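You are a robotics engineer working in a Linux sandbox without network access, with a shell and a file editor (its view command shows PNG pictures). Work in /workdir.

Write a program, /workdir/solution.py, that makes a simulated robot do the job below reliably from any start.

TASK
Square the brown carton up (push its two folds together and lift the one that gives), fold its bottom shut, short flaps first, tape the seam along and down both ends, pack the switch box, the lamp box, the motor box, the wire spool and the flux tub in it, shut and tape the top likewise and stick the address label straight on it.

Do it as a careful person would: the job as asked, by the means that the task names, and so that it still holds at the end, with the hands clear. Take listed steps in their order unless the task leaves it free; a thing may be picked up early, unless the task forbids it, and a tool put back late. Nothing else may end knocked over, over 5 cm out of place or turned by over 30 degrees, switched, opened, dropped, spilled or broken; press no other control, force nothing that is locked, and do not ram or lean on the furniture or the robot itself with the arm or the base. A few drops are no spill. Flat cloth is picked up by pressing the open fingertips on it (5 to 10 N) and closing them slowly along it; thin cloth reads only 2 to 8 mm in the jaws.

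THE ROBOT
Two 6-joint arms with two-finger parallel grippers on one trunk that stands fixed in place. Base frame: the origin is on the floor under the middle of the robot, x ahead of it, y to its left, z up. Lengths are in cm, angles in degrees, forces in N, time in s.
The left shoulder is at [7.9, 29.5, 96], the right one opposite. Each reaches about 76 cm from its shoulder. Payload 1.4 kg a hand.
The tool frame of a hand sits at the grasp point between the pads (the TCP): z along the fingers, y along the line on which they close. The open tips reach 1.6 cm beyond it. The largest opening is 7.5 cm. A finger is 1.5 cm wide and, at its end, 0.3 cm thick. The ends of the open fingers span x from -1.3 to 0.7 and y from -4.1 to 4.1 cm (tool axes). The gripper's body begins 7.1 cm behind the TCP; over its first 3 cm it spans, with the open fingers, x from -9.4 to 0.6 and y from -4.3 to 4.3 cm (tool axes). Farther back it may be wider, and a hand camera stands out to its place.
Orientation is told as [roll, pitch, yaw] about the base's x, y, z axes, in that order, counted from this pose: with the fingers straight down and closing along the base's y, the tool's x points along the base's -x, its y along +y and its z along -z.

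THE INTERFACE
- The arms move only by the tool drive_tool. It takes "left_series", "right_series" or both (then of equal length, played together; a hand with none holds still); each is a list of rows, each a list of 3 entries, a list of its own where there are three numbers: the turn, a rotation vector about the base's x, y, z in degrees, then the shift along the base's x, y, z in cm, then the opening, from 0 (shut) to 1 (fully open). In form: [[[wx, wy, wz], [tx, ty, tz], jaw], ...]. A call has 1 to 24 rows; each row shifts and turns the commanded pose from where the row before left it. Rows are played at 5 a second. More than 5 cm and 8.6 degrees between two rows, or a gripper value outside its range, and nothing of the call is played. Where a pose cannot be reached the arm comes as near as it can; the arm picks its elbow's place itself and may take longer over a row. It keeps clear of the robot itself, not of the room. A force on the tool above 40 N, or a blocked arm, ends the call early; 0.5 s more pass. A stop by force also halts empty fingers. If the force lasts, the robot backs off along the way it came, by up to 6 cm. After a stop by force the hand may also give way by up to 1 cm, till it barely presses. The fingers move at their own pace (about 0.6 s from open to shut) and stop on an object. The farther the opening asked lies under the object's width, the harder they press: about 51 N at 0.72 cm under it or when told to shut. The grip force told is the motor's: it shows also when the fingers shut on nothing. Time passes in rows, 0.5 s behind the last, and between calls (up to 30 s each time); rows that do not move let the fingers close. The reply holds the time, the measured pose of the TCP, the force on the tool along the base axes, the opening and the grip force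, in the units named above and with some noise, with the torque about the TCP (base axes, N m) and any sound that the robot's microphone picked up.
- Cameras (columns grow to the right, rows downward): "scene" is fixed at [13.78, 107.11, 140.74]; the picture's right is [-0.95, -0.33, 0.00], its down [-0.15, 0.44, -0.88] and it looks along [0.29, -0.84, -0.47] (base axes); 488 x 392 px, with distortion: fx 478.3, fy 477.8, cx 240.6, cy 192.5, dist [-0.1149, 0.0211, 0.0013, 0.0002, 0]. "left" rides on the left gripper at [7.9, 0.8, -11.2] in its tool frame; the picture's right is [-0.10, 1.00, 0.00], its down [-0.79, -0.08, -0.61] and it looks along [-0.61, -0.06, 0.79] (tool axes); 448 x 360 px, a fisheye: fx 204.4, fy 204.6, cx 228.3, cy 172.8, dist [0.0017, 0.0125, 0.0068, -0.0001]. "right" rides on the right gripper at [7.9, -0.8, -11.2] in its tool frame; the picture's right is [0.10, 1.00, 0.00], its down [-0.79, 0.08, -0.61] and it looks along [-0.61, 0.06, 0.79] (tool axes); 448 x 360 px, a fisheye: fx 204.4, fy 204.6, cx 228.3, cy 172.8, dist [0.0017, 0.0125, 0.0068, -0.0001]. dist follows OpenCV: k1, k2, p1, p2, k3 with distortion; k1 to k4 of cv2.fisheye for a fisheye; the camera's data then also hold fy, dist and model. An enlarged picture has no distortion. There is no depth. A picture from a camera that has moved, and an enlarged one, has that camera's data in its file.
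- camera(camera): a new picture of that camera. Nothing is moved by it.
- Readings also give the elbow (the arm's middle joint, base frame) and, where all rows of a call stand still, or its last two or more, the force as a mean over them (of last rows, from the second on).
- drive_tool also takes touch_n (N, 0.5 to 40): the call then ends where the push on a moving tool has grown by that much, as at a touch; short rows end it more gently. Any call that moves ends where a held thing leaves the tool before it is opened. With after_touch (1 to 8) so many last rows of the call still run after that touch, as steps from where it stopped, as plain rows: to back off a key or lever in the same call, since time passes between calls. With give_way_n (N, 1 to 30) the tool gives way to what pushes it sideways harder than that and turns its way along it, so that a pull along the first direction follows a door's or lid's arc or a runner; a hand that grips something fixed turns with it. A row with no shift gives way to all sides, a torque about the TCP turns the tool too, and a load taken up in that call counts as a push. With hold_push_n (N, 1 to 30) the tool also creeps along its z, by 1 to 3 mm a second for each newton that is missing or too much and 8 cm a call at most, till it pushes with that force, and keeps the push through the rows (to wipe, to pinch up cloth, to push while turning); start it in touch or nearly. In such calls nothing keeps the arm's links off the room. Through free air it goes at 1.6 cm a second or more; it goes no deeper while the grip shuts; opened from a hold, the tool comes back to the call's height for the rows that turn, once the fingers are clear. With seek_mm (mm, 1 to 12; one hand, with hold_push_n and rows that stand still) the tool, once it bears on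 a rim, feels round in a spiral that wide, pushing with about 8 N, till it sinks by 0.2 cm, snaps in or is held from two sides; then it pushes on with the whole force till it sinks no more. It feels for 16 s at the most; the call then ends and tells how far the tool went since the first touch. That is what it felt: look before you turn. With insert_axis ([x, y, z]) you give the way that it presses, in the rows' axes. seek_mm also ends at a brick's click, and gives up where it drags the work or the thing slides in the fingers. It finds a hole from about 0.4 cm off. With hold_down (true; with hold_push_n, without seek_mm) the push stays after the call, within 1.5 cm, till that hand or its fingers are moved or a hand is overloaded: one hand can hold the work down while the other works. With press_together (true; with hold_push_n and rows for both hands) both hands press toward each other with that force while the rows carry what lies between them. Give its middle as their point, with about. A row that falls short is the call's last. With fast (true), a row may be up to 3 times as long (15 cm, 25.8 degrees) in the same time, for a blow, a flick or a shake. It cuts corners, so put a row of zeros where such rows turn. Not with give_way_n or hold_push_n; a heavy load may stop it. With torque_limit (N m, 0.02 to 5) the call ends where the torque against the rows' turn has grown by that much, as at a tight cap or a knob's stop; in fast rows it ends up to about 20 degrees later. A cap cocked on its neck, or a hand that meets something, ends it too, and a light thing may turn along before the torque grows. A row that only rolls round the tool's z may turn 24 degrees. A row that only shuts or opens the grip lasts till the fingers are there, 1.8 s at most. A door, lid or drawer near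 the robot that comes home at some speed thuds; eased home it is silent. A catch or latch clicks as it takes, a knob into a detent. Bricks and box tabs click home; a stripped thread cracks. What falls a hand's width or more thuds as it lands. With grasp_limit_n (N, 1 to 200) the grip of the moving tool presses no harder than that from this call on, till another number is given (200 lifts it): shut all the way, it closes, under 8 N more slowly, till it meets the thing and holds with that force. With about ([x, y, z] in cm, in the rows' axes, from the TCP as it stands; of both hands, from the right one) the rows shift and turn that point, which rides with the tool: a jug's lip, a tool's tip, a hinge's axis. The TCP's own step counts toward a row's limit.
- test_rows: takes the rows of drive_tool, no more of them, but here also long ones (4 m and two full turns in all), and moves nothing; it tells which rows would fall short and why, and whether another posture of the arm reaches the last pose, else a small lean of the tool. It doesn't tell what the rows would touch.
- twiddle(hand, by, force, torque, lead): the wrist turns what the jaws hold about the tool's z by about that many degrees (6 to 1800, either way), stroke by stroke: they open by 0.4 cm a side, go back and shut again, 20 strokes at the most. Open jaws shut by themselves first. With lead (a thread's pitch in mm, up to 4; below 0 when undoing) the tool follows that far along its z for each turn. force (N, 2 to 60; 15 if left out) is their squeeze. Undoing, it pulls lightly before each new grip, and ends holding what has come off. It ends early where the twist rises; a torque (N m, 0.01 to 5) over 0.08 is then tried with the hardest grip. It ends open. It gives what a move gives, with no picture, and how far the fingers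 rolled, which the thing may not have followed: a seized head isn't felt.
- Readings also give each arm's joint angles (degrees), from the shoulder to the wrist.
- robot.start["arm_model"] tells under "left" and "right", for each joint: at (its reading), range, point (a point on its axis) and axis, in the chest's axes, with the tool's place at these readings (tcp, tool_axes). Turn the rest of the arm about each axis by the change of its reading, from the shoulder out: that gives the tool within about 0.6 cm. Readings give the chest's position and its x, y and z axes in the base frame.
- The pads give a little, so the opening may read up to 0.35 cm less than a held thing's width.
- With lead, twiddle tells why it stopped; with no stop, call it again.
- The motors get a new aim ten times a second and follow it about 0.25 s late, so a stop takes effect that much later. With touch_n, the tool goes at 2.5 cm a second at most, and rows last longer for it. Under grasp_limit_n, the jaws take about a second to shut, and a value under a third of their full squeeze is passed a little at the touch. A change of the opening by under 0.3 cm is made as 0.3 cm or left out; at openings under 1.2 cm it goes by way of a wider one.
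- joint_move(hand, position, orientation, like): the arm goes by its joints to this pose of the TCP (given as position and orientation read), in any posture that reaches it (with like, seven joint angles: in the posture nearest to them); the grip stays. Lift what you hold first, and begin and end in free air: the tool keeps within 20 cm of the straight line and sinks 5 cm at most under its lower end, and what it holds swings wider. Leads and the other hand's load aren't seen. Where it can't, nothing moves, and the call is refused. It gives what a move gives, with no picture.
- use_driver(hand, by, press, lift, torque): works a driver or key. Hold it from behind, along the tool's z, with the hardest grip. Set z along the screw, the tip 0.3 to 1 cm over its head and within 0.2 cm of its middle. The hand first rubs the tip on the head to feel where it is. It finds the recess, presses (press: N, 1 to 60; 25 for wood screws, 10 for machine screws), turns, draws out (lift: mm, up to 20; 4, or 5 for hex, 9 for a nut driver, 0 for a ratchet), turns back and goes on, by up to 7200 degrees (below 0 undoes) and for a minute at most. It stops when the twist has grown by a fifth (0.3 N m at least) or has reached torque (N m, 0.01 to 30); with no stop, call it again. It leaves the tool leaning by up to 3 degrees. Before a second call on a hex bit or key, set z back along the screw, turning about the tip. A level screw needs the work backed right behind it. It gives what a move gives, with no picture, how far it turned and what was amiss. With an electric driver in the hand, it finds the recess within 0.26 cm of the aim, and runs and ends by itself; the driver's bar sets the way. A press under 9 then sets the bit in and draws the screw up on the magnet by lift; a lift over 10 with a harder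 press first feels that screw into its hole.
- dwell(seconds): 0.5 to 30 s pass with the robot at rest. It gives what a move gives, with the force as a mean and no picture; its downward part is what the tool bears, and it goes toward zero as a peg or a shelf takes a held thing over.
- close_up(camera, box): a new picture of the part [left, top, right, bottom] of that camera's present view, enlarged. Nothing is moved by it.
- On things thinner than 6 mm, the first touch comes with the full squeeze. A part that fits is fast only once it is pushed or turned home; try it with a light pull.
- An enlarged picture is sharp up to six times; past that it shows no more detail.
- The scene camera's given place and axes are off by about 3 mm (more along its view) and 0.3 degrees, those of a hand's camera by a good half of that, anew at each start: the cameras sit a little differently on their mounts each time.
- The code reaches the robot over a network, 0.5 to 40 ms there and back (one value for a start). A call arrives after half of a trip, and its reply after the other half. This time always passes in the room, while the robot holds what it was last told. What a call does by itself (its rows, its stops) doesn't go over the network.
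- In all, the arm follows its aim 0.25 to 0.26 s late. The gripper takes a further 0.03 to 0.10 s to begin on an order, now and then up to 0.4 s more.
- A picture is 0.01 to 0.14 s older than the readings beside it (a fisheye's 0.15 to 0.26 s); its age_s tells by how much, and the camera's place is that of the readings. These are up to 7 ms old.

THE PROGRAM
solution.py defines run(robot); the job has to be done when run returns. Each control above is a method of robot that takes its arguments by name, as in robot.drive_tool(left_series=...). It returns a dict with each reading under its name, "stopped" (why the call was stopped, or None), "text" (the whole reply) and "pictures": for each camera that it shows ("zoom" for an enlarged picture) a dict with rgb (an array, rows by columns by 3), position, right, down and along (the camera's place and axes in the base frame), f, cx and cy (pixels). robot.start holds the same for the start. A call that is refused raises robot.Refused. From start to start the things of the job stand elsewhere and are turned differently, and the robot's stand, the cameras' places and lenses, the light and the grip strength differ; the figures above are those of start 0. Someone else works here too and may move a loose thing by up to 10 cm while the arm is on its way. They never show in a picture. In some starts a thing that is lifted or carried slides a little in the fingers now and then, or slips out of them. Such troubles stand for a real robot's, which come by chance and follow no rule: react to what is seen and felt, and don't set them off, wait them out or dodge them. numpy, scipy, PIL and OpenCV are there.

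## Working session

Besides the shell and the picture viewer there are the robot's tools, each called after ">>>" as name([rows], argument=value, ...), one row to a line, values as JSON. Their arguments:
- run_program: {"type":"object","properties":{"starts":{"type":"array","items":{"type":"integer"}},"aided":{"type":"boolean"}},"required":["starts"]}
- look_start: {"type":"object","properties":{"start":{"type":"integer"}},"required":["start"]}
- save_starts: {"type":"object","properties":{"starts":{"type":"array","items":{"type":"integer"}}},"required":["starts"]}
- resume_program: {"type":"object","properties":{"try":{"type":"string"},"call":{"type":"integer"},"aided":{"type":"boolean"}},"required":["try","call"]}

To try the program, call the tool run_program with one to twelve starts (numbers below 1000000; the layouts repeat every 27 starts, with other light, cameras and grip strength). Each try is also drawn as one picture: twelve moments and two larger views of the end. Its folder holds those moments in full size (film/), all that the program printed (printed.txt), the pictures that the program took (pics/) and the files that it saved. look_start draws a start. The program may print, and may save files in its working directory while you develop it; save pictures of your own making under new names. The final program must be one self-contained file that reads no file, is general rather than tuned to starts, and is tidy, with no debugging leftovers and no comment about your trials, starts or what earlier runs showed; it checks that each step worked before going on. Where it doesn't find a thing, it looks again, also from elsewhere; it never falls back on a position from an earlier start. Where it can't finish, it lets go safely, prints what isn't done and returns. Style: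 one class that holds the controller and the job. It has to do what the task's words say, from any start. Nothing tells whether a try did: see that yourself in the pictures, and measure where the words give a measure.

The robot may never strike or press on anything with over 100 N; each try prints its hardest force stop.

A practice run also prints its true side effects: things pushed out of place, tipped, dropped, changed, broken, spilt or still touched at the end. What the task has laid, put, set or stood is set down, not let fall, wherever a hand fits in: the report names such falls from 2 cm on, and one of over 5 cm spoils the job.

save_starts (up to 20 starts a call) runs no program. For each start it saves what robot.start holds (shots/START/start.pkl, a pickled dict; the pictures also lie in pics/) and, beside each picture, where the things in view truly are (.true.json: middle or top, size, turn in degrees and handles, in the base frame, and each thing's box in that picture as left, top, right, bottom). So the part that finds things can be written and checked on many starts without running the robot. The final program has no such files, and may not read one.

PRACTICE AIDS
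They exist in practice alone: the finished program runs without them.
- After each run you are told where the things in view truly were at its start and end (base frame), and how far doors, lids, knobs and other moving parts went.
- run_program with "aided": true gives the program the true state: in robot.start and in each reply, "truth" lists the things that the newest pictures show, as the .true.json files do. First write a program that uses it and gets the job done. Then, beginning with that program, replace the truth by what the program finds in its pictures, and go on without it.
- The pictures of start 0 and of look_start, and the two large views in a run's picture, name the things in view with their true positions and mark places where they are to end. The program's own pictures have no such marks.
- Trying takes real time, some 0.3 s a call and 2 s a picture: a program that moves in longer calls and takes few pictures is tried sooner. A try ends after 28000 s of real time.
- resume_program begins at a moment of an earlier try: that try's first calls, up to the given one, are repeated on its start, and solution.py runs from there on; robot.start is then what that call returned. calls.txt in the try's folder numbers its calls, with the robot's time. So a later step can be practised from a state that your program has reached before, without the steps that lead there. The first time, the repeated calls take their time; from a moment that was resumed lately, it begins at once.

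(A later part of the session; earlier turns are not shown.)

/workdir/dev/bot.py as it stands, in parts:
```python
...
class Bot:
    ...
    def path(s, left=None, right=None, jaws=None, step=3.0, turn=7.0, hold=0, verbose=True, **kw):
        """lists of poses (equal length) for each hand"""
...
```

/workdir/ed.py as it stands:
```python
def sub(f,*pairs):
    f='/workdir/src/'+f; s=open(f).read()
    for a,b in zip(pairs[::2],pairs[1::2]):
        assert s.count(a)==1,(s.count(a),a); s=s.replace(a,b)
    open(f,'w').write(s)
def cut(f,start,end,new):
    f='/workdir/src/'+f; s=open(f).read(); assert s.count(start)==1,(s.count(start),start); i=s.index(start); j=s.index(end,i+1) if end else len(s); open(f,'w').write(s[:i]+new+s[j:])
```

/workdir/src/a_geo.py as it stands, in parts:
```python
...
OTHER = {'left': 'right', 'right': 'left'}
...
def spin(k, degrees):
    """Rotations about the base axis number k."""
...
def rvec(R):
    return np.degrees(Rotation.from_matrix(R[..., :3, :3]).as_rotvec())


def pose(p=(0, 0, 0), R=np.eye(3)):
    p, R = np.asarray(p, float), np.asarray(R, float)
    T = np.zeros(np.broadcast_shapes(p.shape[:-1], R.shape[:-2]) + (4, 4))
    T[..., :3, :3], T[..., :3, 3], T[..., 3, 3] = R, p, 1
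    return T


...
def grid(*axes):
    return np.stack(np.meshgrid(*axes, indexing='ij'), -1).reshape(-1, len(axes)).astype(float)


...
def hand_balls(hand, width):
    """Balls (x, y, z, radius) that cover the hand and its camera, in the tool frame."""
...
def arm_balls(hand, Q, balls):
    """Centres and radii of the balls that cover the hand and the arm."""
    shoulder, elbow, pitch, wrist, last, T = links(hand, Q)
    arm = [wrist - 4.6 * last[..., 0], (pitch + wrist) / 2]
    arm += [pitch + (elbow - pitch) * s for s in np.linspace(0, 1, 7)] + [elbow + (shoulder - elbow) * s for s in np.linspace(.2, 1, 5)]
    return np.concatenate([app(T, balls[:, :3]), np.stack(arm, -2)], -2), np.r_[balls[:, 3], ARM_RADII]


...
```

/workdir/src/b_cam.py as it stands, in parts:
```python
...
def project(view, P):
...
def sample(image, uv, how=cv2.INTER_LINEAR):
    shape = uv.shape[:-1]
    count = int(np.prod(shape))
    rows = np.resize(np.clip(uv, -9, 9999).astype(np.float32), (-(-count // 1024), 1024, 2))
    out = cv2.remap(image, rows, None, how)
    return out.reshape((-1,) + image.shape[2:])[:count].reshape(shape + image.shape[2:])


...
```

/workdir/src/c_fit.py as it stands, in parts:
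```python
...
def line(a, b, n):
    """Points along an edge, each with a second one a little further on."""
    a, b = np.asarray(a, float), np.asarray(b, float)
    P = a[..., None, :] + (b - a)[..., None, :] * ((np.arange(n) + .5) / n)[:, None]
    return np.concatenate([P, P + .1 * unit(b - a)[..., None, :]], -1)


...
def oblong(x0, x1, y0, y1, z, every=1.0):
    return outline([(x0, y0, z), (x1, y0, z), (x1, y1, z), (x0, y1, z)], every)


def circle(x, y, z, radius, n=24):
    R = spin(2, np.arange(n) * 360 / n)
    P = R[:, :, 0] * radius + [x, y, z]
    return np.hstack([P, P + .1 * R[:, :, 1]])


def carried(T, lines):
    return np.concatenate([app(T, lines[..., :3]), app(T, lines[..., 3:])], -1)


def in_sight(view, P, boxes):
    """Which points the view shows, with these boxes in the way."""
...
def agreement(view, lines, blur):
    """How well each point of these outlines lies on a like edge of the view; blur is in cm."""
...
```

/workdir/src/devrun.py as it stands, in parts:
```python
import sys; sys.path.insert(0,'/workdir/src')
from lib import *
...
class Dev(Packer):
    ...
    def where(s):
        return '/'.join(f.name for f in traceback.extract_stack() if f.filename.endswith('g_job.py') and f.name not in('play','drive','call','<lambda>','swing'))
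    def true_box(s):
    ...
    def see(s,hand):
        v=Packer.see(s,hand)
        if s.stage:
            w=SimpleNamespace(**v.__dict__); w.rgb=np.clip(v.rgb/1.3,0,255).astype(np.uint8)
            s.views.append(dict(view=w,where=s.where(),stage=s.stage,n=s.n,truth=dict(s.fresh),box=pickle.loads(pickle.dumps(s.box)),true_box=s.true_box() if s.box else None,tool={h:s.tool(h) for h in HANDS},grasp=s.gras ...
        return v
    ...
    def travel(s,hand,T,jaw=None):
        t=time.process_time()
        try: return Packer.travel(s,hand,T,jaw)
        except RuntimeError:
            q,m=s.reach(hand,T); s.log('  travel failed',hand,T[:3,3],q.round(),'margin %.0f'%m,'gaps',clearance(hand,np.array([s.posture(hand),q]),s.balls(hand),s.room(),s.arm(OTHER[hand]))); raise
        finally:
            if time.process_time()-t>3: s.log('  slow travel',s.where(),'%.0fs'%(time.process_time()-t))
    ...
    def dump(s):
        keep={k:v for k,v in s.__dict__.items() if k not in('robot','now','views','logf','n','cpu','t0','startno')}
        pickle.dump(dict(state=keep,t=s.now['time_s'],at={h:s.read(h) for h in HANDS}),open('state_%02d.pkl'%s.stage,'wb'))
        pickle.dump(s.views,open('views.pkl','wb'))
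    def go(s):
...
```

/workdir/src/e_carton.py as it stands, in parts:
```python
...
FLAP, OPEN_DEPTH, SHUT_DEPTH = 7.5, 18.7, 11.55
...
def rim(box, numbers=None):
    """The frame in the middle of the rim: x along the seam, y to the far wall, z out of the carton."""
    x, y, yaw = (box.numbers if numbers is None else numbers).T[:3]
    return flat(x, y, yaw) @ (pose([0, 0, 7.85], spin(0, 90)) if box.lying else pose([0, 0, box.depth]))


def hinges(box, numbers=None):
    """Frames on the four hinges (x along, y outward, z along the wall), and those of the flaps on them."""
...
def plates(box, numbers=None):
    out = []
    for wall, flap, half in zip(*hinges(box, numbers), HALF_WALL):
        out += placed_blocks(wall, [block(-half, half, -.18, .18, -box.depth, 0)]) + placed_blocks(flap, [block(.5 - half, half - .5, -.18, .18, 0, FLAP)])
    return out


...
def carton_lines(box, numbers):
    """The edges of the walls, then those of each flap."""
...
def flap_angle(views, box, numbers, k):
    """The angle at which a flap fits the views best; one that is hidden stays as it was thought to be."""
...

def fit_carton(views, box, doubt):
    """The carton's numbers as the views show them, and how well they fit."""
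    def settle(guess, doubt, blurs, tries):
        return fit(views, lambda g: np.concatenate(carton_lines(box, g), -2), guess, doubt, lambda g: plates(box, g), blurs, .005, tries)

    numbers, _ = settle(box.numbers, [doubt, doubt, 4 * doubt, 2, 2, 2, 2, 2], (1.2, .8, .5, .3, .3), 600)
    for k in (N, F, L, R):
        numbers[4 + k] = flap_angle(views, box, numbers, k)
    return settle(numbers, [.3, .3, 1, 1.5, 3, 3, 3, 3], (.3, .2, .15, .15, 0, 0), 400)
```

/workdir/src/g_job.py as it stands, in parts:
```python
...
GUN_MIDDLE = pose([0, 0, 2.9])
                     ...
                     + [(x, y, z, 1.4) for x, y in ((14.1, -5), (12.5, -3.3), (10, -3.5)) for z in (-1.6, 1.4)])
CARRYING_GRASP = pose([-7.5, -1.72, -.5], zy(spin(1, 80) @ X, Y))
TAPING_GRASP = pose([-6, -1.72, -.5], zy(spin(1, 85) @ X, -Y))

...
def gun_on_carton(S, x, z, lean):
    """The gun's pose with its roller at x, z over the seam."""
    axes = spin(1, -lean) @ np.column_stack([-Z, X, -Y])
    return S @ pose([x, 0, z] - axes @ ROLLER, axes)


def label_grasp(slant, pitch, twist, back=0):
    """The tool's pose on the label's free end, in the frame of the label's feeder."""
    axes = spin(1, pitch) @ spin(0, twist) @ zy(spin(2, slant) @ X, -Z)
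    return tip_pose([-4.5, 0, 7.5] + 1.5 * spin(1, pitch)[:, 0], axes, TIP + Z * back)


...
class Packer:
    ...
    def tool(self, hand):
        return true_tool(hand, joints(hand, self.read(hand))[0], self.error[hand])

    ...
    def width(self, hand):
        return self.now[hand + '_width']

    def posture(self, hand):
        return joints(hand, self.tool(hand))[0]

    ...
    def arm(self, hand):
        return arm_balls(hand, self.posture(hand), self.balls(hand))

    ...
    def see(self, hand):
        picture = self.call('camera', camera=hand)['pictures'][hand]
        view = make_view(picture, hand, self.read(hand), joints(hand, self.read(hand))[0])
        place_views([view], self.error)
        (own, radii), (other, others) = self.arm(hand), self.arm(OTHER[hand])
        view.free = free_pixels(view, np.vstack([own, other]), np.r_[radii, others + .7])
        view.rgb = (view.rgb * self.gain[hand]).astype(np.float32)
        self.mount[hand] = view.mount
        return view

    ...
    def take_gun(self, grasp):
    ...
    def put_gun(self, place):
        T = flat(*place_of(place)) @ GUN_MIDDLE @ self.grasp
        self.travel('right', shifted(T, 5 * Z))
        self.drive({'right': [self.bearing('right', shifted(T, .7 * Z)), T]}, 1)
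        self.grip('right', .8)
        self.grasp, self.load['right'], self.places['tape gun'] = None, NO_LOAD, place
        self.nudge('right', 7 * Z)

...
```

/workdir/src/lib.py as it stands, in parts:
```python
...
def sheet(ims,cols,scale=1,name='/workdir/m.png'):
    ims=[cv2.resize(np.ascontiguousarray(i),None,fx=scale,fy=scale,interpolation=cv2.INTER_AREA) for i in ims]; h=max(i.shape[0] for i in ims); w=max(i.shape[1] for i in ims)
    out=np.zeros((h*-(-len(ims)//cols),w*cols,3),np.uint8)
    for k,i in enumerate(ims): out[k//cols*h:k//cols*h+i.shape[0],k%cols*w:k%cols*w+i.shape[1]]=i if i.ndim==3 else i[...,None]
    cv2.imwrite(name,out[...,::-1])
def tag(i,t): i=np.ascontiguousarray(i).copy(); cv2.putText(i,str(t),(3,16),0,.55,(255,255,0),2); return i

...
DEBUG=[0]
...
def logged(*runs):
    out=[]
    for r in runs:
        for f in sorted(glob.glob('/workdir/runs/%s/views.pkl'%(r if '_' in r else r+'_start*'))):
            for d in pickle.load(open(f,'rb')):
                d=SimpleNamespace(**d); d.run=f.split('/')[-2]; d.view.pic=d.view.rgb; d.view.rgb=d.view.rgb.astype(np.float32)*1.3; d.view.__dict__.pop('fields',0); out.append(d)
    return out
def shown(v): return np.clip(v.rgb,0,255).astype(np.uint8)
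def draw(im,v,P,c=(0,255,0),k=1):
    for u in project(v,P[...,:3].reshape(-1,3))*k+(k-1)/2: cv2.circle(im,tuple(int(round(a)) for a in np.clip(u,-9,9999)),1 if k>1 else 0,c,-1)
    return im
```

View /workdir/m.png

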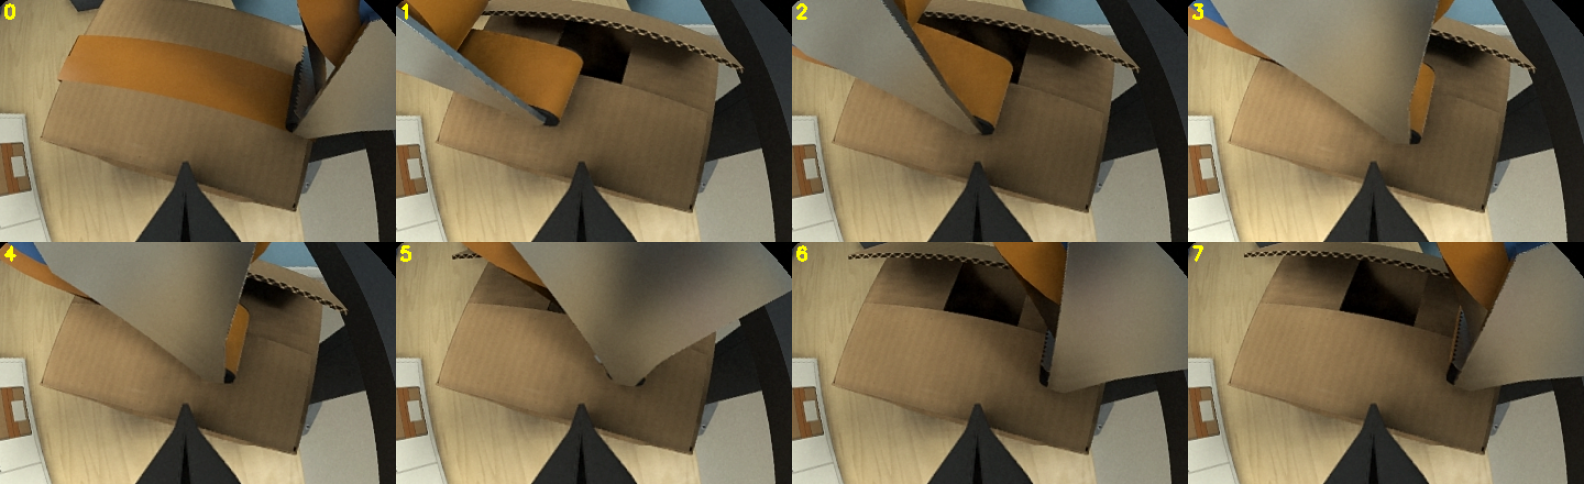

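```bash
cd /workdir; for r in 092 091; do grep "roller\|!" runs/${r}_start3/log.txt | sed 's/^#[0-9]* t[0-9]* *//; s/aim \[[^]]*\]//; s/gap [0-9.]*//' | head -11 | cut -c1-200; echo; done; export OMP_NUM_THREADS=1; cat > t1.py <<'E'
import sys; sys.path.insert(0,'src')
from lib import *
for r in ('091','092'):
    d=logged(r)[-1]; print((inv(TAPING_GRASP)@d.grasp)[:3,3],rvec(inv(TAPING_GRASP)@d.grasp),d.width)
E
python t1.py
```

```text
roller [12.9 -0.1 -5.3]  lean -20 side -0 gun off [-0.2 -0.2 -0.3] true side 5.0 tilt 95 F [ 4.  1. -4.]  []
roller [11.5 -0.1 -5.1]  lean -21 side -0 gun off [ 0.3 -0.4 -0.2] true side 4.8 tilt 95 F [ 4. -2. -3.]  ['rip']
roller [11.5 -0.2 -3.4]  lean -21 side -1 gun off [ 0.2 -0.3 -0.3] true side 4.8 tilt 95 F [-1. -6. -8.]  []
roller [11.8  0.2 -0.7]  lean -21 side -0 gun off [ 0.  -0.3 -0.3] true side 4.8 tilt 95 F [ 3.  0. -4.]  ['rip']
roller [10.3 -0.3  2. ]  lean -24 side -1 gun off [-0.2 -0.3 -0.2] true side 3.7 tilt 94 F [ 1. -1. -5.]  []
roller [9.4 0.4 2.2]  lean -20 side 0 gun off [-0.4 -0.1 -0.3] true side 5.4 tilt 95 F [ 6.  4. -3.]  []
roller [9.6 0.4 1.7]  lean -20 side 1 gun off [-0.4 -0.1 -0.2] true side 5.9 tilt 96 F [5. 3. 2.]  []
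roller [9.7 0.4 1.4]  lean -19 side 1 gun off [-0.5 -0.1  0.1] true side 5.9 tilt 96 F [1. 1. 6.]  []
roller [9.1 0.6 1.4]  lean -18 side 2 gun off [-0.2 -0.2  0.1] true side 6.8 tilt 96 F [-1. -3.  4.]  []
roller [7.4 0.1 2. ]  lean -20 side 0 gun off [-0.3 -0.2 -0.3] true side 5.4 tilt 95 F [ 4.  2. -3.]  []
roller [4.4 0.1 1.8]  lean -20 side 0 gun off [-0.3 -0.2 -0.3] true side 5.1 tilt 95 F [ 2.  3. -3.]  []

roller [12.9 -0.1 -5.3]  lean -20 side 0 gun off [-0.1 -0.5  0.3] true side 1.0 tilt 91 F [ 4.  3. -2.]  []
roller [11.3 -0.2 -5. ]  lean -21 side -0 gun off [ 0.5 -0.8  0.3] true side 0.4 tilt 91 F [ 9.  2. -3.]  ['rip']
roller [11.4 -0.1 -3.3]  lean -22 side -1 gun off [ 0.4 -0.8  0.2] true side 0.7 tilt 91 F [ 3. -1. -6.]  ['rip']
roller [11.7  0.  -0.4]  lean -21 side -0 gun off [ 0.3 -0.8  0.2] true side 0.4 tilt 91 F [12.  5. -2.]  []
roller [10.  -0.3  2.3]  lean -24 side -1 gun off [ 0.1 -0.7  0.2] true side -0.5 tilt 90 F [ 0. -1. -5.]  []
roller [9.4 0.5 2.2]  lean -20 side -0 gun off [-0.  -0.7  0.2] true side 0.7 tilt 91 F [ 5.  3. -3.]  []
roller [9.4 0.3 1.2]  lean -20 side 0 gun off [-0.2 -0.5  0.3] true side 0.7 tilt 91 F [ 2.  3. -2.]  ['rip']
roller [9.6 0.2 1. ]  lean -20 side -0 gun off [-0.3 -0.5  0.5] true side 0.7 tilt 91 F [5. 4. 5.]  []
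roller [8.5 0.3 1.1]  lean -19 side 1 gun off [ 0.  -0.7  0.4] true side 1.3 tilt 91 F [ 1. -0.  2.]  ['rip']
roller [8.5 0.3 1. ]  lean -18 side -2 gun off [-0.1 -0.7  0.5] true side -1.4 tilt 88 F [-2. -3. -0.]  []
roller [7.  0.4 1.1]  lean -17 side -2 gun off [-0.1 -0.7  0.4] true side -1.3 tilt 89 F [5. 4. 5.]  []

[ 0.07 -0.13  0.01] [0.04 0.26 0.22] {'left': 0.0, 'right': 2.18}
[ 0.03 -0.11  0.05] [-0.04  0.15  0.18] {'left': 0.0, 'right': 2.18}
```

```bash
cd /workdir; export OMP_NUM_THREADS=1 OPENBLAS_NUM_THREADS=1; cat > t1.py <<'E'
import sys; sys.path.insert(0,'src')
from lib import *
D=[d for d in logged('088_start2') if d.where=='pack' or d.stage==18 and 'carton' not in d.where]
sheet([tag(shown(d.view)[:250,60:400],'%d %s'%(d.stage,d.where[-12:])) for d in D],5,.95)
E
python t1.py
```

```text
(no output)
```

View /workdir/m.png

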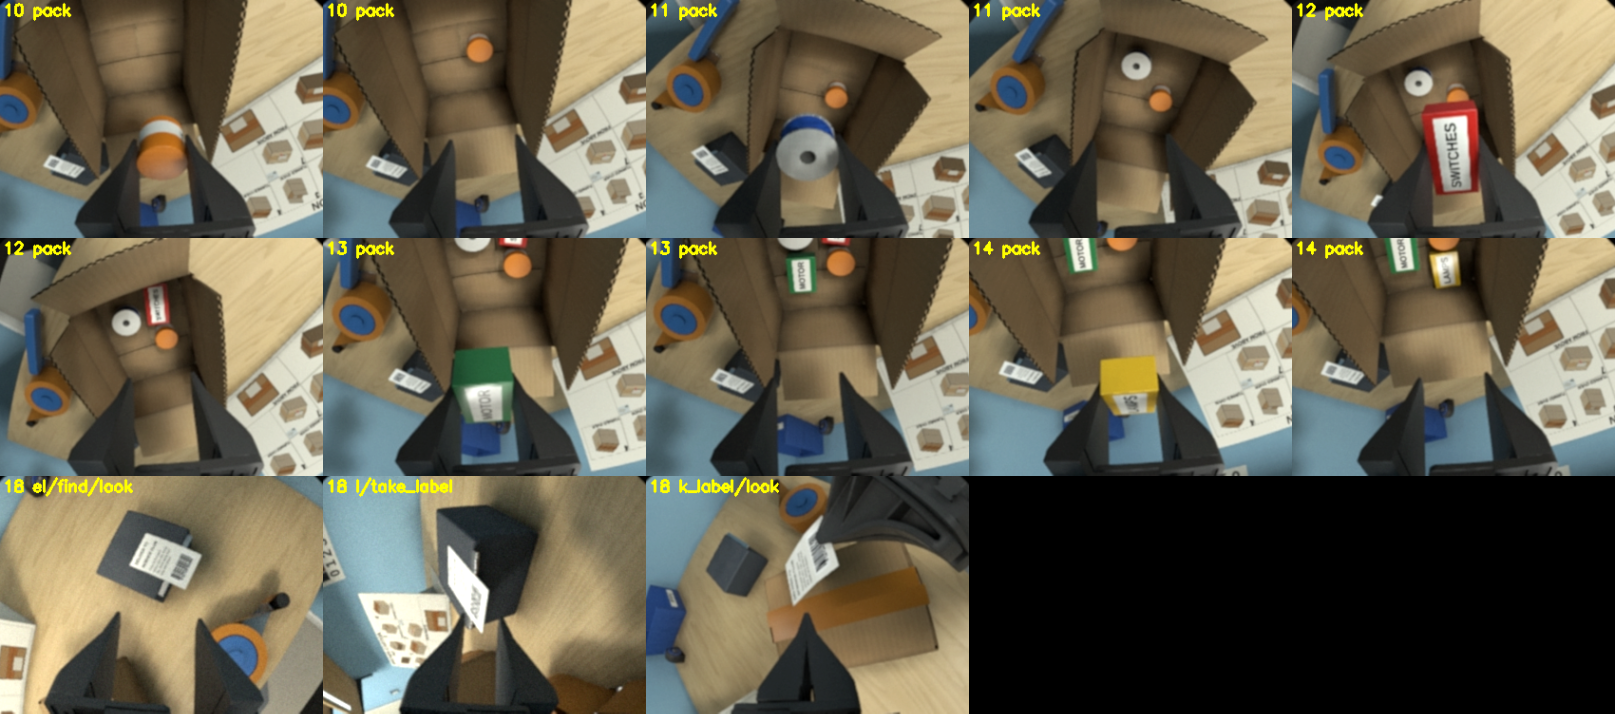

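```bash
cd /workdir; python - <<'E'
from ed import *
sub('g_job.py',"""        (own, radii), (other, others) = self.arm(hand), self.arm(OTHER[hand])
""","""        (own, radii), (other, others) = (arm_balls(h, self.posture(h), hand_balls(h, self.width(h))) for h in (hand, OTHER[hand]))
""")
E
sed -n 18,100p src/a_geo.py | grep -A6 "^def rmat\|^def pose\|^def inv\|^def flat\|^def spin\|^def turn"; cat > solution.py <<'E'
import sys; sys.path.insert(0,'/workdir/src')
from devrun import *
def run(robot):
    s=Dev(robot); S=rim(s.box)
    for k,(g,f) in enumerate(((TAPING_GRASP,200),(TAPING_GRASP,30),(CARRYING_GRASP,200),(TAPING_GRASP,38))):
        grip=s.grip
        s.grip=lambda h,j,**o: grip(h,j,**(dict(grasp_limit_n=f) if o else {}))
        s.take_gun(g); s.see('right'); s.grip=grip
        if g is TAPING_GRASP:
            s.travel('right', gun_on_carton(S, 17, -3, -20) @ s.grasp); s.see('right')
        s.put_gun(s.gun_spot); pickle.dump(s.views,open('views.pkl','wb'))
E
```

```text
def spin(k, degrees):
    """Rotations about the base axis number k."""
    a = np.radians(np.asarray(degrees, float))
    R = np.zeros(a.shape + (3, 3))
    i, j = (k + 1) % 3, (k + 2) % 3
    R[..., k, k] = 1
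    R[..., i, i] = R[..., j, j] = np.cos(a)
--
def rmat(vector):
    return Rotation.from_rotvec(np.radians(vector)).as_matrix()


def rvec(R):
    return np.degrees(Rotation.from_matrix(R[..., :3, :3]).as_rotvec())

--
def pose(p=(0, 0, 0), R=np.eye(3)):
    p, R = np.asarray(p, float), np.asarray(R, float)
    T = np.zeros(np.broadcast_shapes(p.shape[:-1], R.shape[:-2]) + (4, 4))
    T[..., :3, :3], T[..., :3, 3], T[..., 3, 3] = R, p, 1
    return T


def turn(k, degrees):
    return pose(R=spin(k, degrees))


def flat(x, y, yaw, z=TABLE):
    return pose(np.stack(np.broadcast_arrays(x, y, z), -1), spin(2, yaw))


def inv(T):
    R = np.swapaxes(T[..., :3, :3], -1, -2)
    return pose(-(R @ T[..., :3, 3:])[..., 0], R)


def app(T, p):
    """Points p (..., n, 3), or one point, carried by the pose or poses T."""
```

>>> resume_program(try="088_start3", call=193, aided=true)

```text
start 3: the program ran to its end; ended at 490 s after 67 calls; force stops 0; side effects: none; picture: runs/093_start3/film.png
truly, at the start (base frame, cm): brown carton middle [50.7, 14.8, 74.2], turned -77.0 degrees; switch box middle [49.1, 40.6, 75.6], turned -85.0 degrees; brown carton inside top [45.9, 13.7, 81.8], turned -77.0 degrees; lamp box middle [57.4, 44.7, 75.7], turned 4.0 degrees; motor box middle [57.2, 37.1, 76.1], turned -1.0 degrees; wire spool middle [41.4, 44.4, 75.8], turned 92.0 degrees; flux tub middle [41.9, 36.4, 76.3], turned -88.0 degrees; address label middle [48.9, -37.3, 81.5], turned -108.0 degrees; brown carton back bottom flap middle [44.9, -1.9, 75.1], turned to 0.0 degrees (shut 90.0, open 0.0); brown carton front bottom flap middle [41.6, 12.7, 74.2], turned to 0.0 degrees (shut 90.0, open 0.0); brown carton left bottom flap middle [41.3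, 15.7, 74.8], turned to 0.0 degrees (shut 90.0, open 0.0); brown carton back wall middle [54.0, 0.2, 75.1], turned to 178.0 degrees (shut 90.0, open 0.0); blue tape gun middle [48.5, -19.4, 76.9], turned 13.0 degrees; brown carton left wall middle [50.0, 17.7, 74.8], turned to 2.0 degrees (shut 90.0, open 0.0); brown carton back top flap middle [63.2, 2.2, 75.1], turned to 0.0 degrees (shut 90.0, open 0.0); brown carton front top flap middle [59.9, 16.9, 74.2], turned to 0.0 degrees (shut 90.0, open 0.0)
truly, at the end (base frame, cm): brown carton middle [39.0, -6.0, 87.1], turned -29.0 degrees; switch box middle [49.1, 40.6, 75.6], turned -85.0 degrees; brown carton inside top [42.7, 0.7, 92.1], turned -29.0 degrees; lamp box middle [57.4, 44.7, 75.7], turned 4.0 degrees; motor box middle [57.2, 37.1, 76.1], turned -1.0 degrees; wire spool middle [41.4, 44.4, 75.8], turned 92.0 degrees; flux tub middle [41.9, 36.4, 76.3], turned -88.0 degrees; address label middle [48.9, -37.3, 81.5], turned -108.0 degrees; blue tape gun middle [36.9, -46.9, 76.9], turned -89.0 degrees; brown carton back bottom flap middle [45.1, 4.8, 95.1], turned to 50.9 degrees (shut 90.0, open 0.0); brown carton left bottom flap middle [36.7, 4.0, 92.5], turned to 87.6 degrees (shut 90.0, open 0.0); label feeder middle [52.6, -38.5, 77.7], turned -108.0 degrees; brown carton left wall middle [33.4, 5.9, 87.1], turned to 89.2 degrees (shut 90.0, open 0.0); brown carton front bottom flap middle [40.4, -3.4, 95.1], turned to 50.7 degrees (shut 90.0, open 0.0); brown carton back wall middle [46.6, 7.4, 87.1], turned to 90.8 degrees (shut 90.0, open 0.0); brown carton right bottom flap middle [48.8, -2.6, 92.1], turned to 93.9 degrees (shut 90.0, open 0.0)
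truly, parts that move: brown carton back bottom flap turns from 90 (shut) to 0 (open) degrees: 0 at the start, 0 to 50.9 on the way, 50.9 at the end; brown carton front bottom flap turns from 90 (shut) to 0 (open) degrees: 0 at the start, 0 to 50.7 on the way, 50.7 at the end; brown carton left bottom flap turns from 90 (shut) to 0 (open) degrees: 0 at the start, 0 to 87.6 on the way, 87.6 at the end; brown carton back wall turns from 90 (shut) to 0 (open) degrees: 178 at the start, 90.8 to 178 on the way, 90.8 at the end; brown carton left wall turns from 90 (shut) to 0 (open) degrees: 2 at the start, 2 to 89.2 on the way, 89.2 at the end; brown carton back top flap turns from 90 (shut) to 0 (open) degrees: 0 at the start, 0 to 0 on the way, 0 at the end; brown carton front top flap turns from 90 (shut) to 0 (open) degrees: 0 at the start, 0 to 0 on the way, 0 at the end; brown carton right bottom flap turns from 90 (shut) to 0 (open) degrees: 93.9 at the start, 93.9 to 93.9 on the way, 93.9 at the end
```

```bash
cd /workdir; export OMP_NUM_THREADS=1 OPENBLAS_NUM_THREADS=1; cut -c1-150 runs/093_start3/log.txt; cat > t1.py <<'E'
import sys; sys.path.insert(0,'src')
from lib import *
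D=[d for d in logged('093') if d.grasp is not None]; ims=[]
for d in D:
    G=d.tool['right']@inv(d.grasp); g=d.truth.get('blue tape gun')
    if g: print(app(inv(G),[g['centre'],g['handles'][0]]).round(2).tolist(),g['tilt'],'est tilt %.1f'%np.degrees(np.arccos(G[2,2])))
    ims.append(draw(shown(d.view),d.view,carried(G@inv(GUN_MIDDLE),THINGS['tape gun'].lines)))
sheet(ims,4,.9)
E
python t1.py
```

```text
#0 t348 resume (np.float64(0.051231056256182995), '/workdir/runs/088_start3/state_06.pkl')
#2 t352   found tape gun [ 36.3 -46.8 -89.5] off [ 0.2 -0.1 -0.1] 0.5 1.28
#19 t388   found tape gun [ 36.6 -46.4 -90.4] off [ 0.3  0.2 -0. ] 0.6 1.39
#37 t426   found tape gun [ 37.  -47.3 -88.2] off [ 0.1  0.1 -0.1] 0.8 1.42
#51 t449   found tape gun [ 36.3 -46.5 -90. ] off [ 0.1  0.1 -0. ] 1.0 1.26
[[-0.09, -0.19, -0.07], [-9.5, -1.88, -0.02]] 1 est tilt 0.8
[[-0.32, -0.29, 0.76], [-9.65, -2.14, 0.84]] 91 est tilt 90.3
[[-0.09, -0.23, -1.48], [-9.18, -1.86, 0.48]] 12 est tilt 0.6
[[0.24, -0.32, -1.39], [-8.55, -2.14, 1.59]] 107 est tilt 89.5
[[-0.05, -0.2, -0.15], [-9.4, -1.94, -0.04]] 1 est tilt 0.6
[[0.01, -0.17, -0.7], [-9.29, -1.9, 0.17]] 6 est tilt 0.4
[[-0.08, -0.34, -0.83], [-9.07, -2.19, 1.33]] 102 est tilt 89.9
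```

View /workdir/m.png

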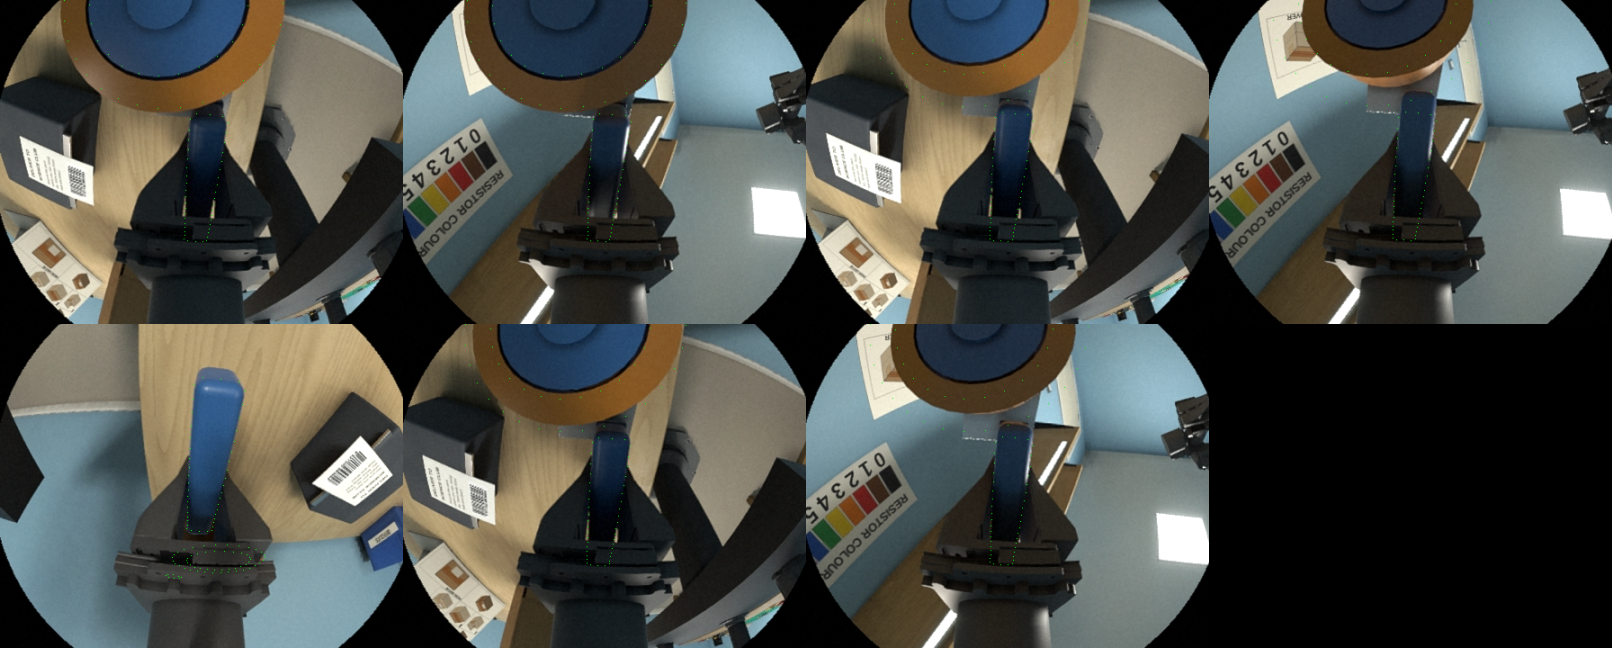

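```bash
cd /workdir; export OMP_NUM_THREADS=1 OPENBLAS_NUM_THREADS=1; python - <<'E'
from ed import *
sub('g_job.py',"TAPING_GRASP = pose([-6, -1.72, -.5]","TAPING_GRASP = pose([-4.6, -1.72, -.5]","CARRYING_GRASP = pose([-7.5,","CARRYING_GRASP = pose([-7.2,")
sub('g_job.py',"def label_grasp(",'''def fit_grasp(view, T, grasp):
    """The tool's pose on the gun as the camera of the hand at T shows it, and how well that fits."""
    def seat(g):
        return pose(g[..., :3], spin(1, g[..., 3])) @ inv(grasp)

    def model(g):
        return carried(T @ seat(g) @ inv(GUN_MIDDLE), GUN_LINES)

    best, score = fit([view], model, np.zeros(4), [.4, .08, .3, 6], blurs=(.4, .3, .2, .1, .05, 0, 0), tries=500)
    return inv(seat(best)), score


def label_grasp(''',"CARRYING_GRASP = ","GUN_LINES = np.vstack([circle(3.6, 1, 5.45, r, n) for r, n in ((5.4, 50), (3.8, 50), (3.6, 50))] + [oblong(-15.35, -2.35, -2.8, -.6, 4.3, .3)])\nCARRYING_GRASP = ")
E
cat > t1.py <<'E'
import sys; sys.path.insert(0,'src')
from lib import *
D=[d for d in logged('093') if d.grasp is not None]; ims=[]
for d in D:
    t=time.process_time(); gr,sc=fit_grasp(d.view,d.tool['right'],d.grasp)
    G=d.tool['right']@inv(gr); g=d.truth.get('blue tape gun')
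    if g: print('%.2f'%sc,app(inv(G),[g['centre'],g['handles'][0]]).round(2).tolist(),g['tilt'],'est tilt %.1f'%np.degrees(np.arccos(G[2,2])),(gr-d.grasp)[:3,3],'%.1fs'%(time.process_time()-t))
    ims.append(draw(shown(d.view),d.view,carried(G@inv(GUN_MIDDLE),GUN_LINES))[:240,50:400])
sheet(ims,4,1)
E
python t1.py
```

```text
1.13 [[0.04, -0.24, -0.24], [-9.36, -1.93, -0.06]] 1 est tilt 1.0 [ 0.13 -0.05 -0.08] 0.1s
1.20 [[-0.19, -0.32, 0.57], [-9.51, -2.18, 0.73]] 91 est tilt 89.8 [ 0.13 -0.04 -0.15] 0.1s
1.18 [[-0.03, -0.21, -0.48], [-9.29, -1.85, 0.3]] 12 est tilt 7.5 [-0.    0.01  0.23] 0.1s
1.22 [[-0.29, -0.31, 0.43], [-9.57, -2.14, 0.59]] 107 est tilt 106.1 [-0.48  0.   -0.15] 0.2s
1.23 [[-0.19, -0.24, 0.04], [-9.54, -1.97, 0.2]] 1 est tilt 0.4 [-0.14 -0.03  0.23] 0.1s
1.15 [[-0.09, -0.16, -0.31], [-9.42, -1.89, 0.02]] 6 est tilt 3.5 [-0.09  0.01  0.03] 0.2s
1.28 [[-0.34, -0.32, 0.38], [-9.59, -2.18, 0.68]] 102 est tilt 100.8 [-0.18  0.02  0.  ] 0.2s
```

View /workdir/m.png

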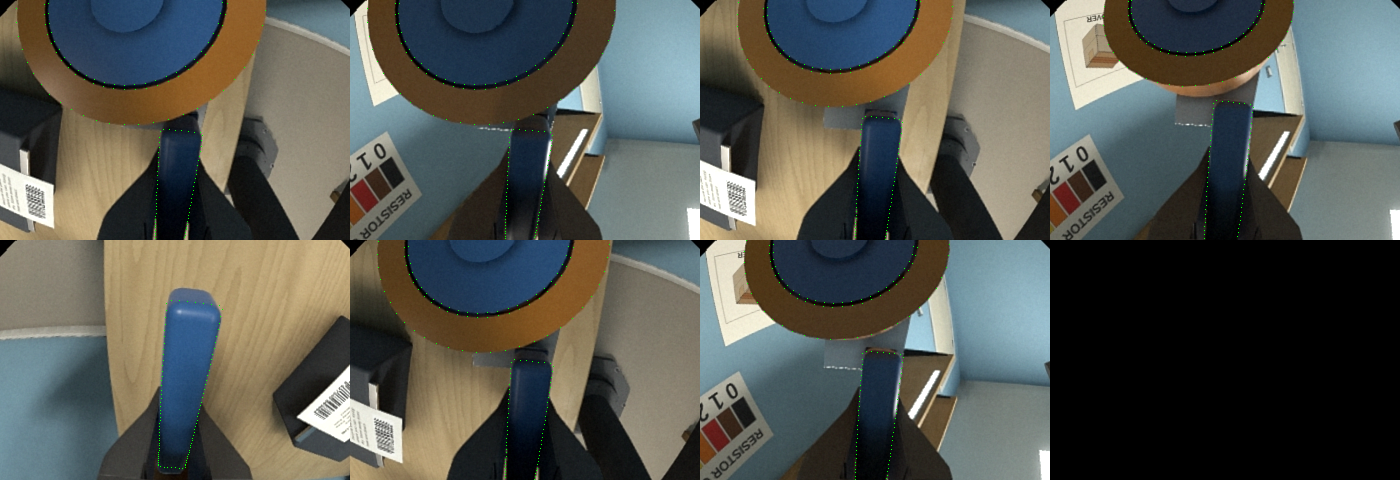

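```bash
cd /workdir; export OMP_NUM_THREADS=1 OPENBLAS_NUM_THREADS=1; cut_py=1; python - <<'E'
from ed import *
cut('e_carton.py','def fit_carton',None,'''def fit_carton(views, box, doubt, worked=()):
    """The carton's numbers as the views show them, and how well they fit; the flaps that were worked on may stand anyhow."""
    def settle(guess, doubt, blurs, tries, pull):
        return fit(views, lambda g: np.concatenate(carton_lines(box, g), -2), guess, doubt, lambda g: plates(box, g), blurs, pull, tries)

    loose = box.depth == OPEN_DEPTH and box.numbers[4:6].min() < 70
    numbers, _ = settle(box.numbers, [doubt, doubt, 2 + 3 * doubt, 2.5 * loose, 0, 0, 0, 0], (.5 + .5 * doubt, .5 + .25 * doubt, .5, .3, .3), int(500 * doubt), .005)
    for k in worked:
        numbers[4 + k] = flap_angle(views, box, numbers, k)
    return settle(numbers, [.3, .3, 1, 1.5 * loose, *(3 * (k in worked) for k in range(4))], (.3, .2, .15, .15, 0, 0), 400, .005)


def tape_shown(views, box):
    """The share that is seen to be taped of the seam and of the way down each end."""
    ways = [grid(np.linspace(-10, 10, 21), [0], [.2])] + [grid([10.9 * s], [0], np.linspace(-1, -3.5, 6)) for s in (-1, 1)]
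    S, shares = rim(box), []
    for way in ways:
        taped = np.zeros((2, len(way)), bool)
        for view in views:
            P = app(S, way + np.array([-.6, .6, -5, 5])[:, None, None] * Y)
            seen = in_sight(view, P, plates(box))
            tone = np.log(sample(cv2.blur(view.rgb, (3, 3)), project(view, P)) + 10)
            warmth = tone[..., 0] - tone[..., 2]
            if seen[2:].any():
                taped |= seen[:2] & (warmth[:2] > 1.2 * np.median(warmth[2:][seen[2:]]))
                if DEBUG: DEBUG.append((warmth[:2] / np.median(warmth[2:][seen[2:]]) * seen[:2]).min(0))
        shares.append(taped.all(0).mean())
    return np.array(shares)
''')
E
cat > t4.py <<'E'
import sys; sys.path.insert(0,'src')
from lib import *
D=[d for d in logged(*sys.argv[1:]) if 'carton_views' in d.where]; E=[]; ims=[]
W={4:(L,R),15:(L,R),9:(L,R),5:(N,F),16:(N,F)}
for a,b in zip(D[::2],D[1::2]):
    tb=b.true_box or a.true_box
    if tb is None: continue
    if a.stage==3: a.box.numbers[3]=4.5
    if a.stage==2: a.box.numbers[3]=-2
    if a.stage in(4,) and 'true_up' not in a.where: a.box.numbers[3]=2
    if a.stage==7: a.box.numbers[3]=-2
    t=time.process_time(); V=[a.view,b.view]; n,s=fit_carton(V,a.box,2.5 if a.box.lying else 1.2,W.get(a.stage,()) if 'true_up' not in a.where else ()); e=n-tb.numbers; E.append([*e,s])
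    bad=(np.abs(e)>[.5,.5,1.5,2,6,6,6,6]).any()
    if bad: print(a.run,a.stage,'%.2f'%s,e.round(1),'prior',(a.box.numbers-tb.numbers).round(0),'%.1fs'%(time.process_time()-t))
    if a.stage in(6,17):
        k=len(DEBUG); a.box.numbers=n; print('   tape',a.run,tape_shown(V,a.box),*[np.percentile(x,[5,50]).round(1) for x in DEBUG[k:]])
E=np.array(E); print(len(E),'mean',E.mean(0),'sd',E.std(0),'max',np.abs(E).max(0),'least',E[:,-1].min())
E
python t4.py 088
```

```text
088_start0 3 0.78 [ 0.5  0.2  0.3  2.5  0.   0.  -0.4  1.2] prior [ 1. -1. -0. -1.  0.  0. -0.  1.] 1.0s
   tape 088_start0 [1.   1.   0.17] [1.5 1.8] [1.8 2.1] [2.4 2.4] [0. 0.]
088_start0 9 0.77 [-0.1  0.2  0.4  0.   2.  -6.8 -0.   0. ] prior [ 0. -0. -1.  0. -1. -2.  0.  0.] 1.5s
088_start13 3 0.73 [ 0.3 -0.  -0.1  2.3  0.  -0.1 -0.4 -1.1] prior [ 0. -0.  0.  1.  0. -0. -0. -1.] 1.1s
   tape 088_start13 [1. 1. 0.] [2.2 2.3] [1.3 1.9] [2.7 2.8] [0.2 1.1]
088_start2 3 0.71 [-0.2  0.1 -0.1  2.   0.  -0.1 -0.3 -1.1] prior [ 1. -0.  0.  1.  0. -0. -0. -1.] 0.9s
   tape 088_start2 [1. 1. 0.] [2.1 2.2] [1.1 1.7] [2.3 2.3] [0. 0.]
   tape 088_start2 [1. 1. 0.] [2.  2.1] [1.1 1.6] [2.3 2.3] [0. 0.] [0. 0.]
088_start20 3 0.71 [ 0.7  0.1  1.5  2.7 -0.  -0.  -0.6  1.7] prior [ 0. -1. -0.  1.  0.  0. -1.  2.] 1.1s
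   tape 088_start20 [1. 1. 0.] [1.4 1.8] [1.4 2. ] [2.5 2.5] [0.2 1. ]
088_start25 3 0.75 [ 0.4  0.1  0.5  2.2  0.  -0.1 -0.3 -1. ] prior [ 1. -0.  1.  1.  0. -0. -0. -1.] 0.9s
   tape 088_start25 [1. 1. 0.] [2.2 2.3] [1.1 1.9] [2.6 2.7] [1. 1.]
088_start3 3 0.74 [ 0.6  0.2  2.1  2.6  0.  -0.1 -0.7  1. ] prior [ 1. -1. -0. -0.  0. -0. -1.  1.] 0.7s
088_start3 5 0.84 [ 0.5 -0.3 -0.7  1.8 -0.1 -0.  -1.  -1.4] prior [-1.  0. -7.  2. -0.  0. -1. -1.] 1.5s
   tape 088_start3 [0.43 0.33 0.  ] [0.9 0.9] [0.9 1. ] [1. 1.] [0. 0.]
54 mean [ 0.07  0.04 -0.1   0.24 -0.27 -0.3  -0.18  0.21  0.72] sd [0.24 0.15 0.65 0.96 1.51 1.69 0.86 1.12 0.08] max [0.68 0.39 2.09 2.66 5.44 6.76 2.28 2.8  0.88] least 0.43702225721719534
```

```bash
cd /workdir; export OMP_NUM_THREADS=1 OPENBLAS_NUM_THREADS=1; cat > t6.py <<'E'
import sys; sys.path.insert(0,'src')
from lib import *
D=[d for d in logged('088') if 'carton_views' in d.where and d.true_box]
def scan(name,f,vals,stages=None):
    o=[]
    for v in vals:
        tot=n=0
        for d in D:
            if stages and d.stage not in stages: continue
            b=d.true_box; w,fl=hinges(b); Ls=f(b,w,fl,v); ok=in_sight(d.view,Ls[:,:3],plates(b))
            if ok.any(): tot+=agreement(d.view,Ls,0)[ok].sum(); n+=ok.sum()
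        o.append('%.1f:%.2f'%(v,tot/max(n,1)))
    print(name,*o)
for ks,nm in (((L,R),'short'),((N,F),'long')):
    for sg in (-1,1): scan(nm+' side %d'%sg,lambda b,w,fl,v:np.vstack([carried(fl[k],line([sg*(HALF_WALL[k]+v),0,0],[sg*(HALF_WALL[k]+v),0,7.5],8)) for k in ks]),np.arange(-1,.3,.2))
    scan(nm+' len',lambda b,w,fl,v:np.vstack([carried(fl[k],line([-7,0,v],[7,0,v],14)) for k in ks]),np.arange(6.9,8.2,.2))
    scan(nm+' hinge',lambda b,w,fl,v:np.vstack([carried(fl[k],line([-7,0,v],[7,0,v],14)) for k in ks]),np.arange(-.6,.7,.2))
    scan(nm+' foot open',lambda b,w,fl,v:np.vstack([carried(w[k],line([-7,.15,v-b.depth],[7,.15,v-b.depth],14)) for k in ks]),np.arange(-.4,1.3,.2),(2,3,4,5,6))
    scan(nm+' foot shut',lambda b,w,fl,v:np.vstack([carried(w[k],line([-7,.15,v-b.depth],[7,.15,v-b.depth],14)) for k in ks]),np.arange(-.4,1.3,.2),(7,8,9,15,16,17))
    scan(nm+' corner',lambda b,w,fl,v:np.vstack([carried(w[k],line([s*(HALF_WALL[k]+v),.15,-.5],[s*(HALF_WALL[k]+v),.15,-11],10)) for k in ks for s in(-1,1)]),np.arange(-.8,.5,.2))
E
python t6.py
```

```text
short side -1 -1.0:0.30 -0.8:0.62 -0.6:0.80 -0.4:0.67 -0.2:0.51 -0.0:0.42 0.2:0.41
short side 1 -1.0:0.31 -0.8:0.56 -0.6:0.74 -0.4:0.75 -0.2:0.72 -0.0:0.46 0.2:0.30
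short len 6.9:0.08 7.1:0.29 7.3:0.60 7.5:0.72 7.7:0.78 7.9:0.56 8.1:0.33
short hinge -0.6:0.30 -0.4:0.47 -0.2:0.56 0.0:0.47 0.2:0.43 0.4:0.32 0.6:0.16
short foot open -0.4:0.48 -0.2:0.58 0.0:0.69 0.2:0.81 0.4:0.91 0.6:0.99 0.8:0.99 1.0:0.89 1.2:0.70
short foot shut -0.4:0.29 -0.2:0.31 0.0:0.34 0.2:0.51 0.4:0.56 0.6:0.57 0.8:0.56 1.0:0.54 1.2:0.54
short corner -0.8:0.45 -0.6:0.58 -0.4:0.74 -0.2:0.95 -0.0:0.79 0.2:0.51 0.4:0.33
long side -1 -1.0:0.50 -0.8:0.64 -0.6:0.73 -0.4:0.67 -0.2:0.58 -0.0:0.47 0.2:0.34
long side 1 -1.0:0.48 -0.8:0.64 -0.6:0.74 -0.4:0.66 -0.2:0.64 -0.0:0.53 0.2:0.41
long len 6.9:0.07 7.1:0.22 7.3:0.47 7.5:0.69 7.7:0.69 7.9:0.53 8.1:0.34
long hinge -0.6:0.38 -0.4:0.47 -0.2:0.50 0.0:0.54 0.2:0.56 0.4:0.40 0.6:0.21
long foot open -0.4:0.63 -0.2:0.70 0.0:0.76 0.2:0.78 0.4:0.77 0.6:0.72 0.8:0.68 1.0:0.66 1.2:0.67
long foot shut -0.4:0.56 -0.2:0.58 0.0:0.64 0.2:0.78 0.4:0.74 0.6:0.66 0.8:0.61 1.0:0.58 1.2:0.54
long corner -0.8:0.55 -0.6:0.78 -0.4:0.97 -0.2:1.02 -0.0:0.78 0.2:0.49 0.4:0.34
```

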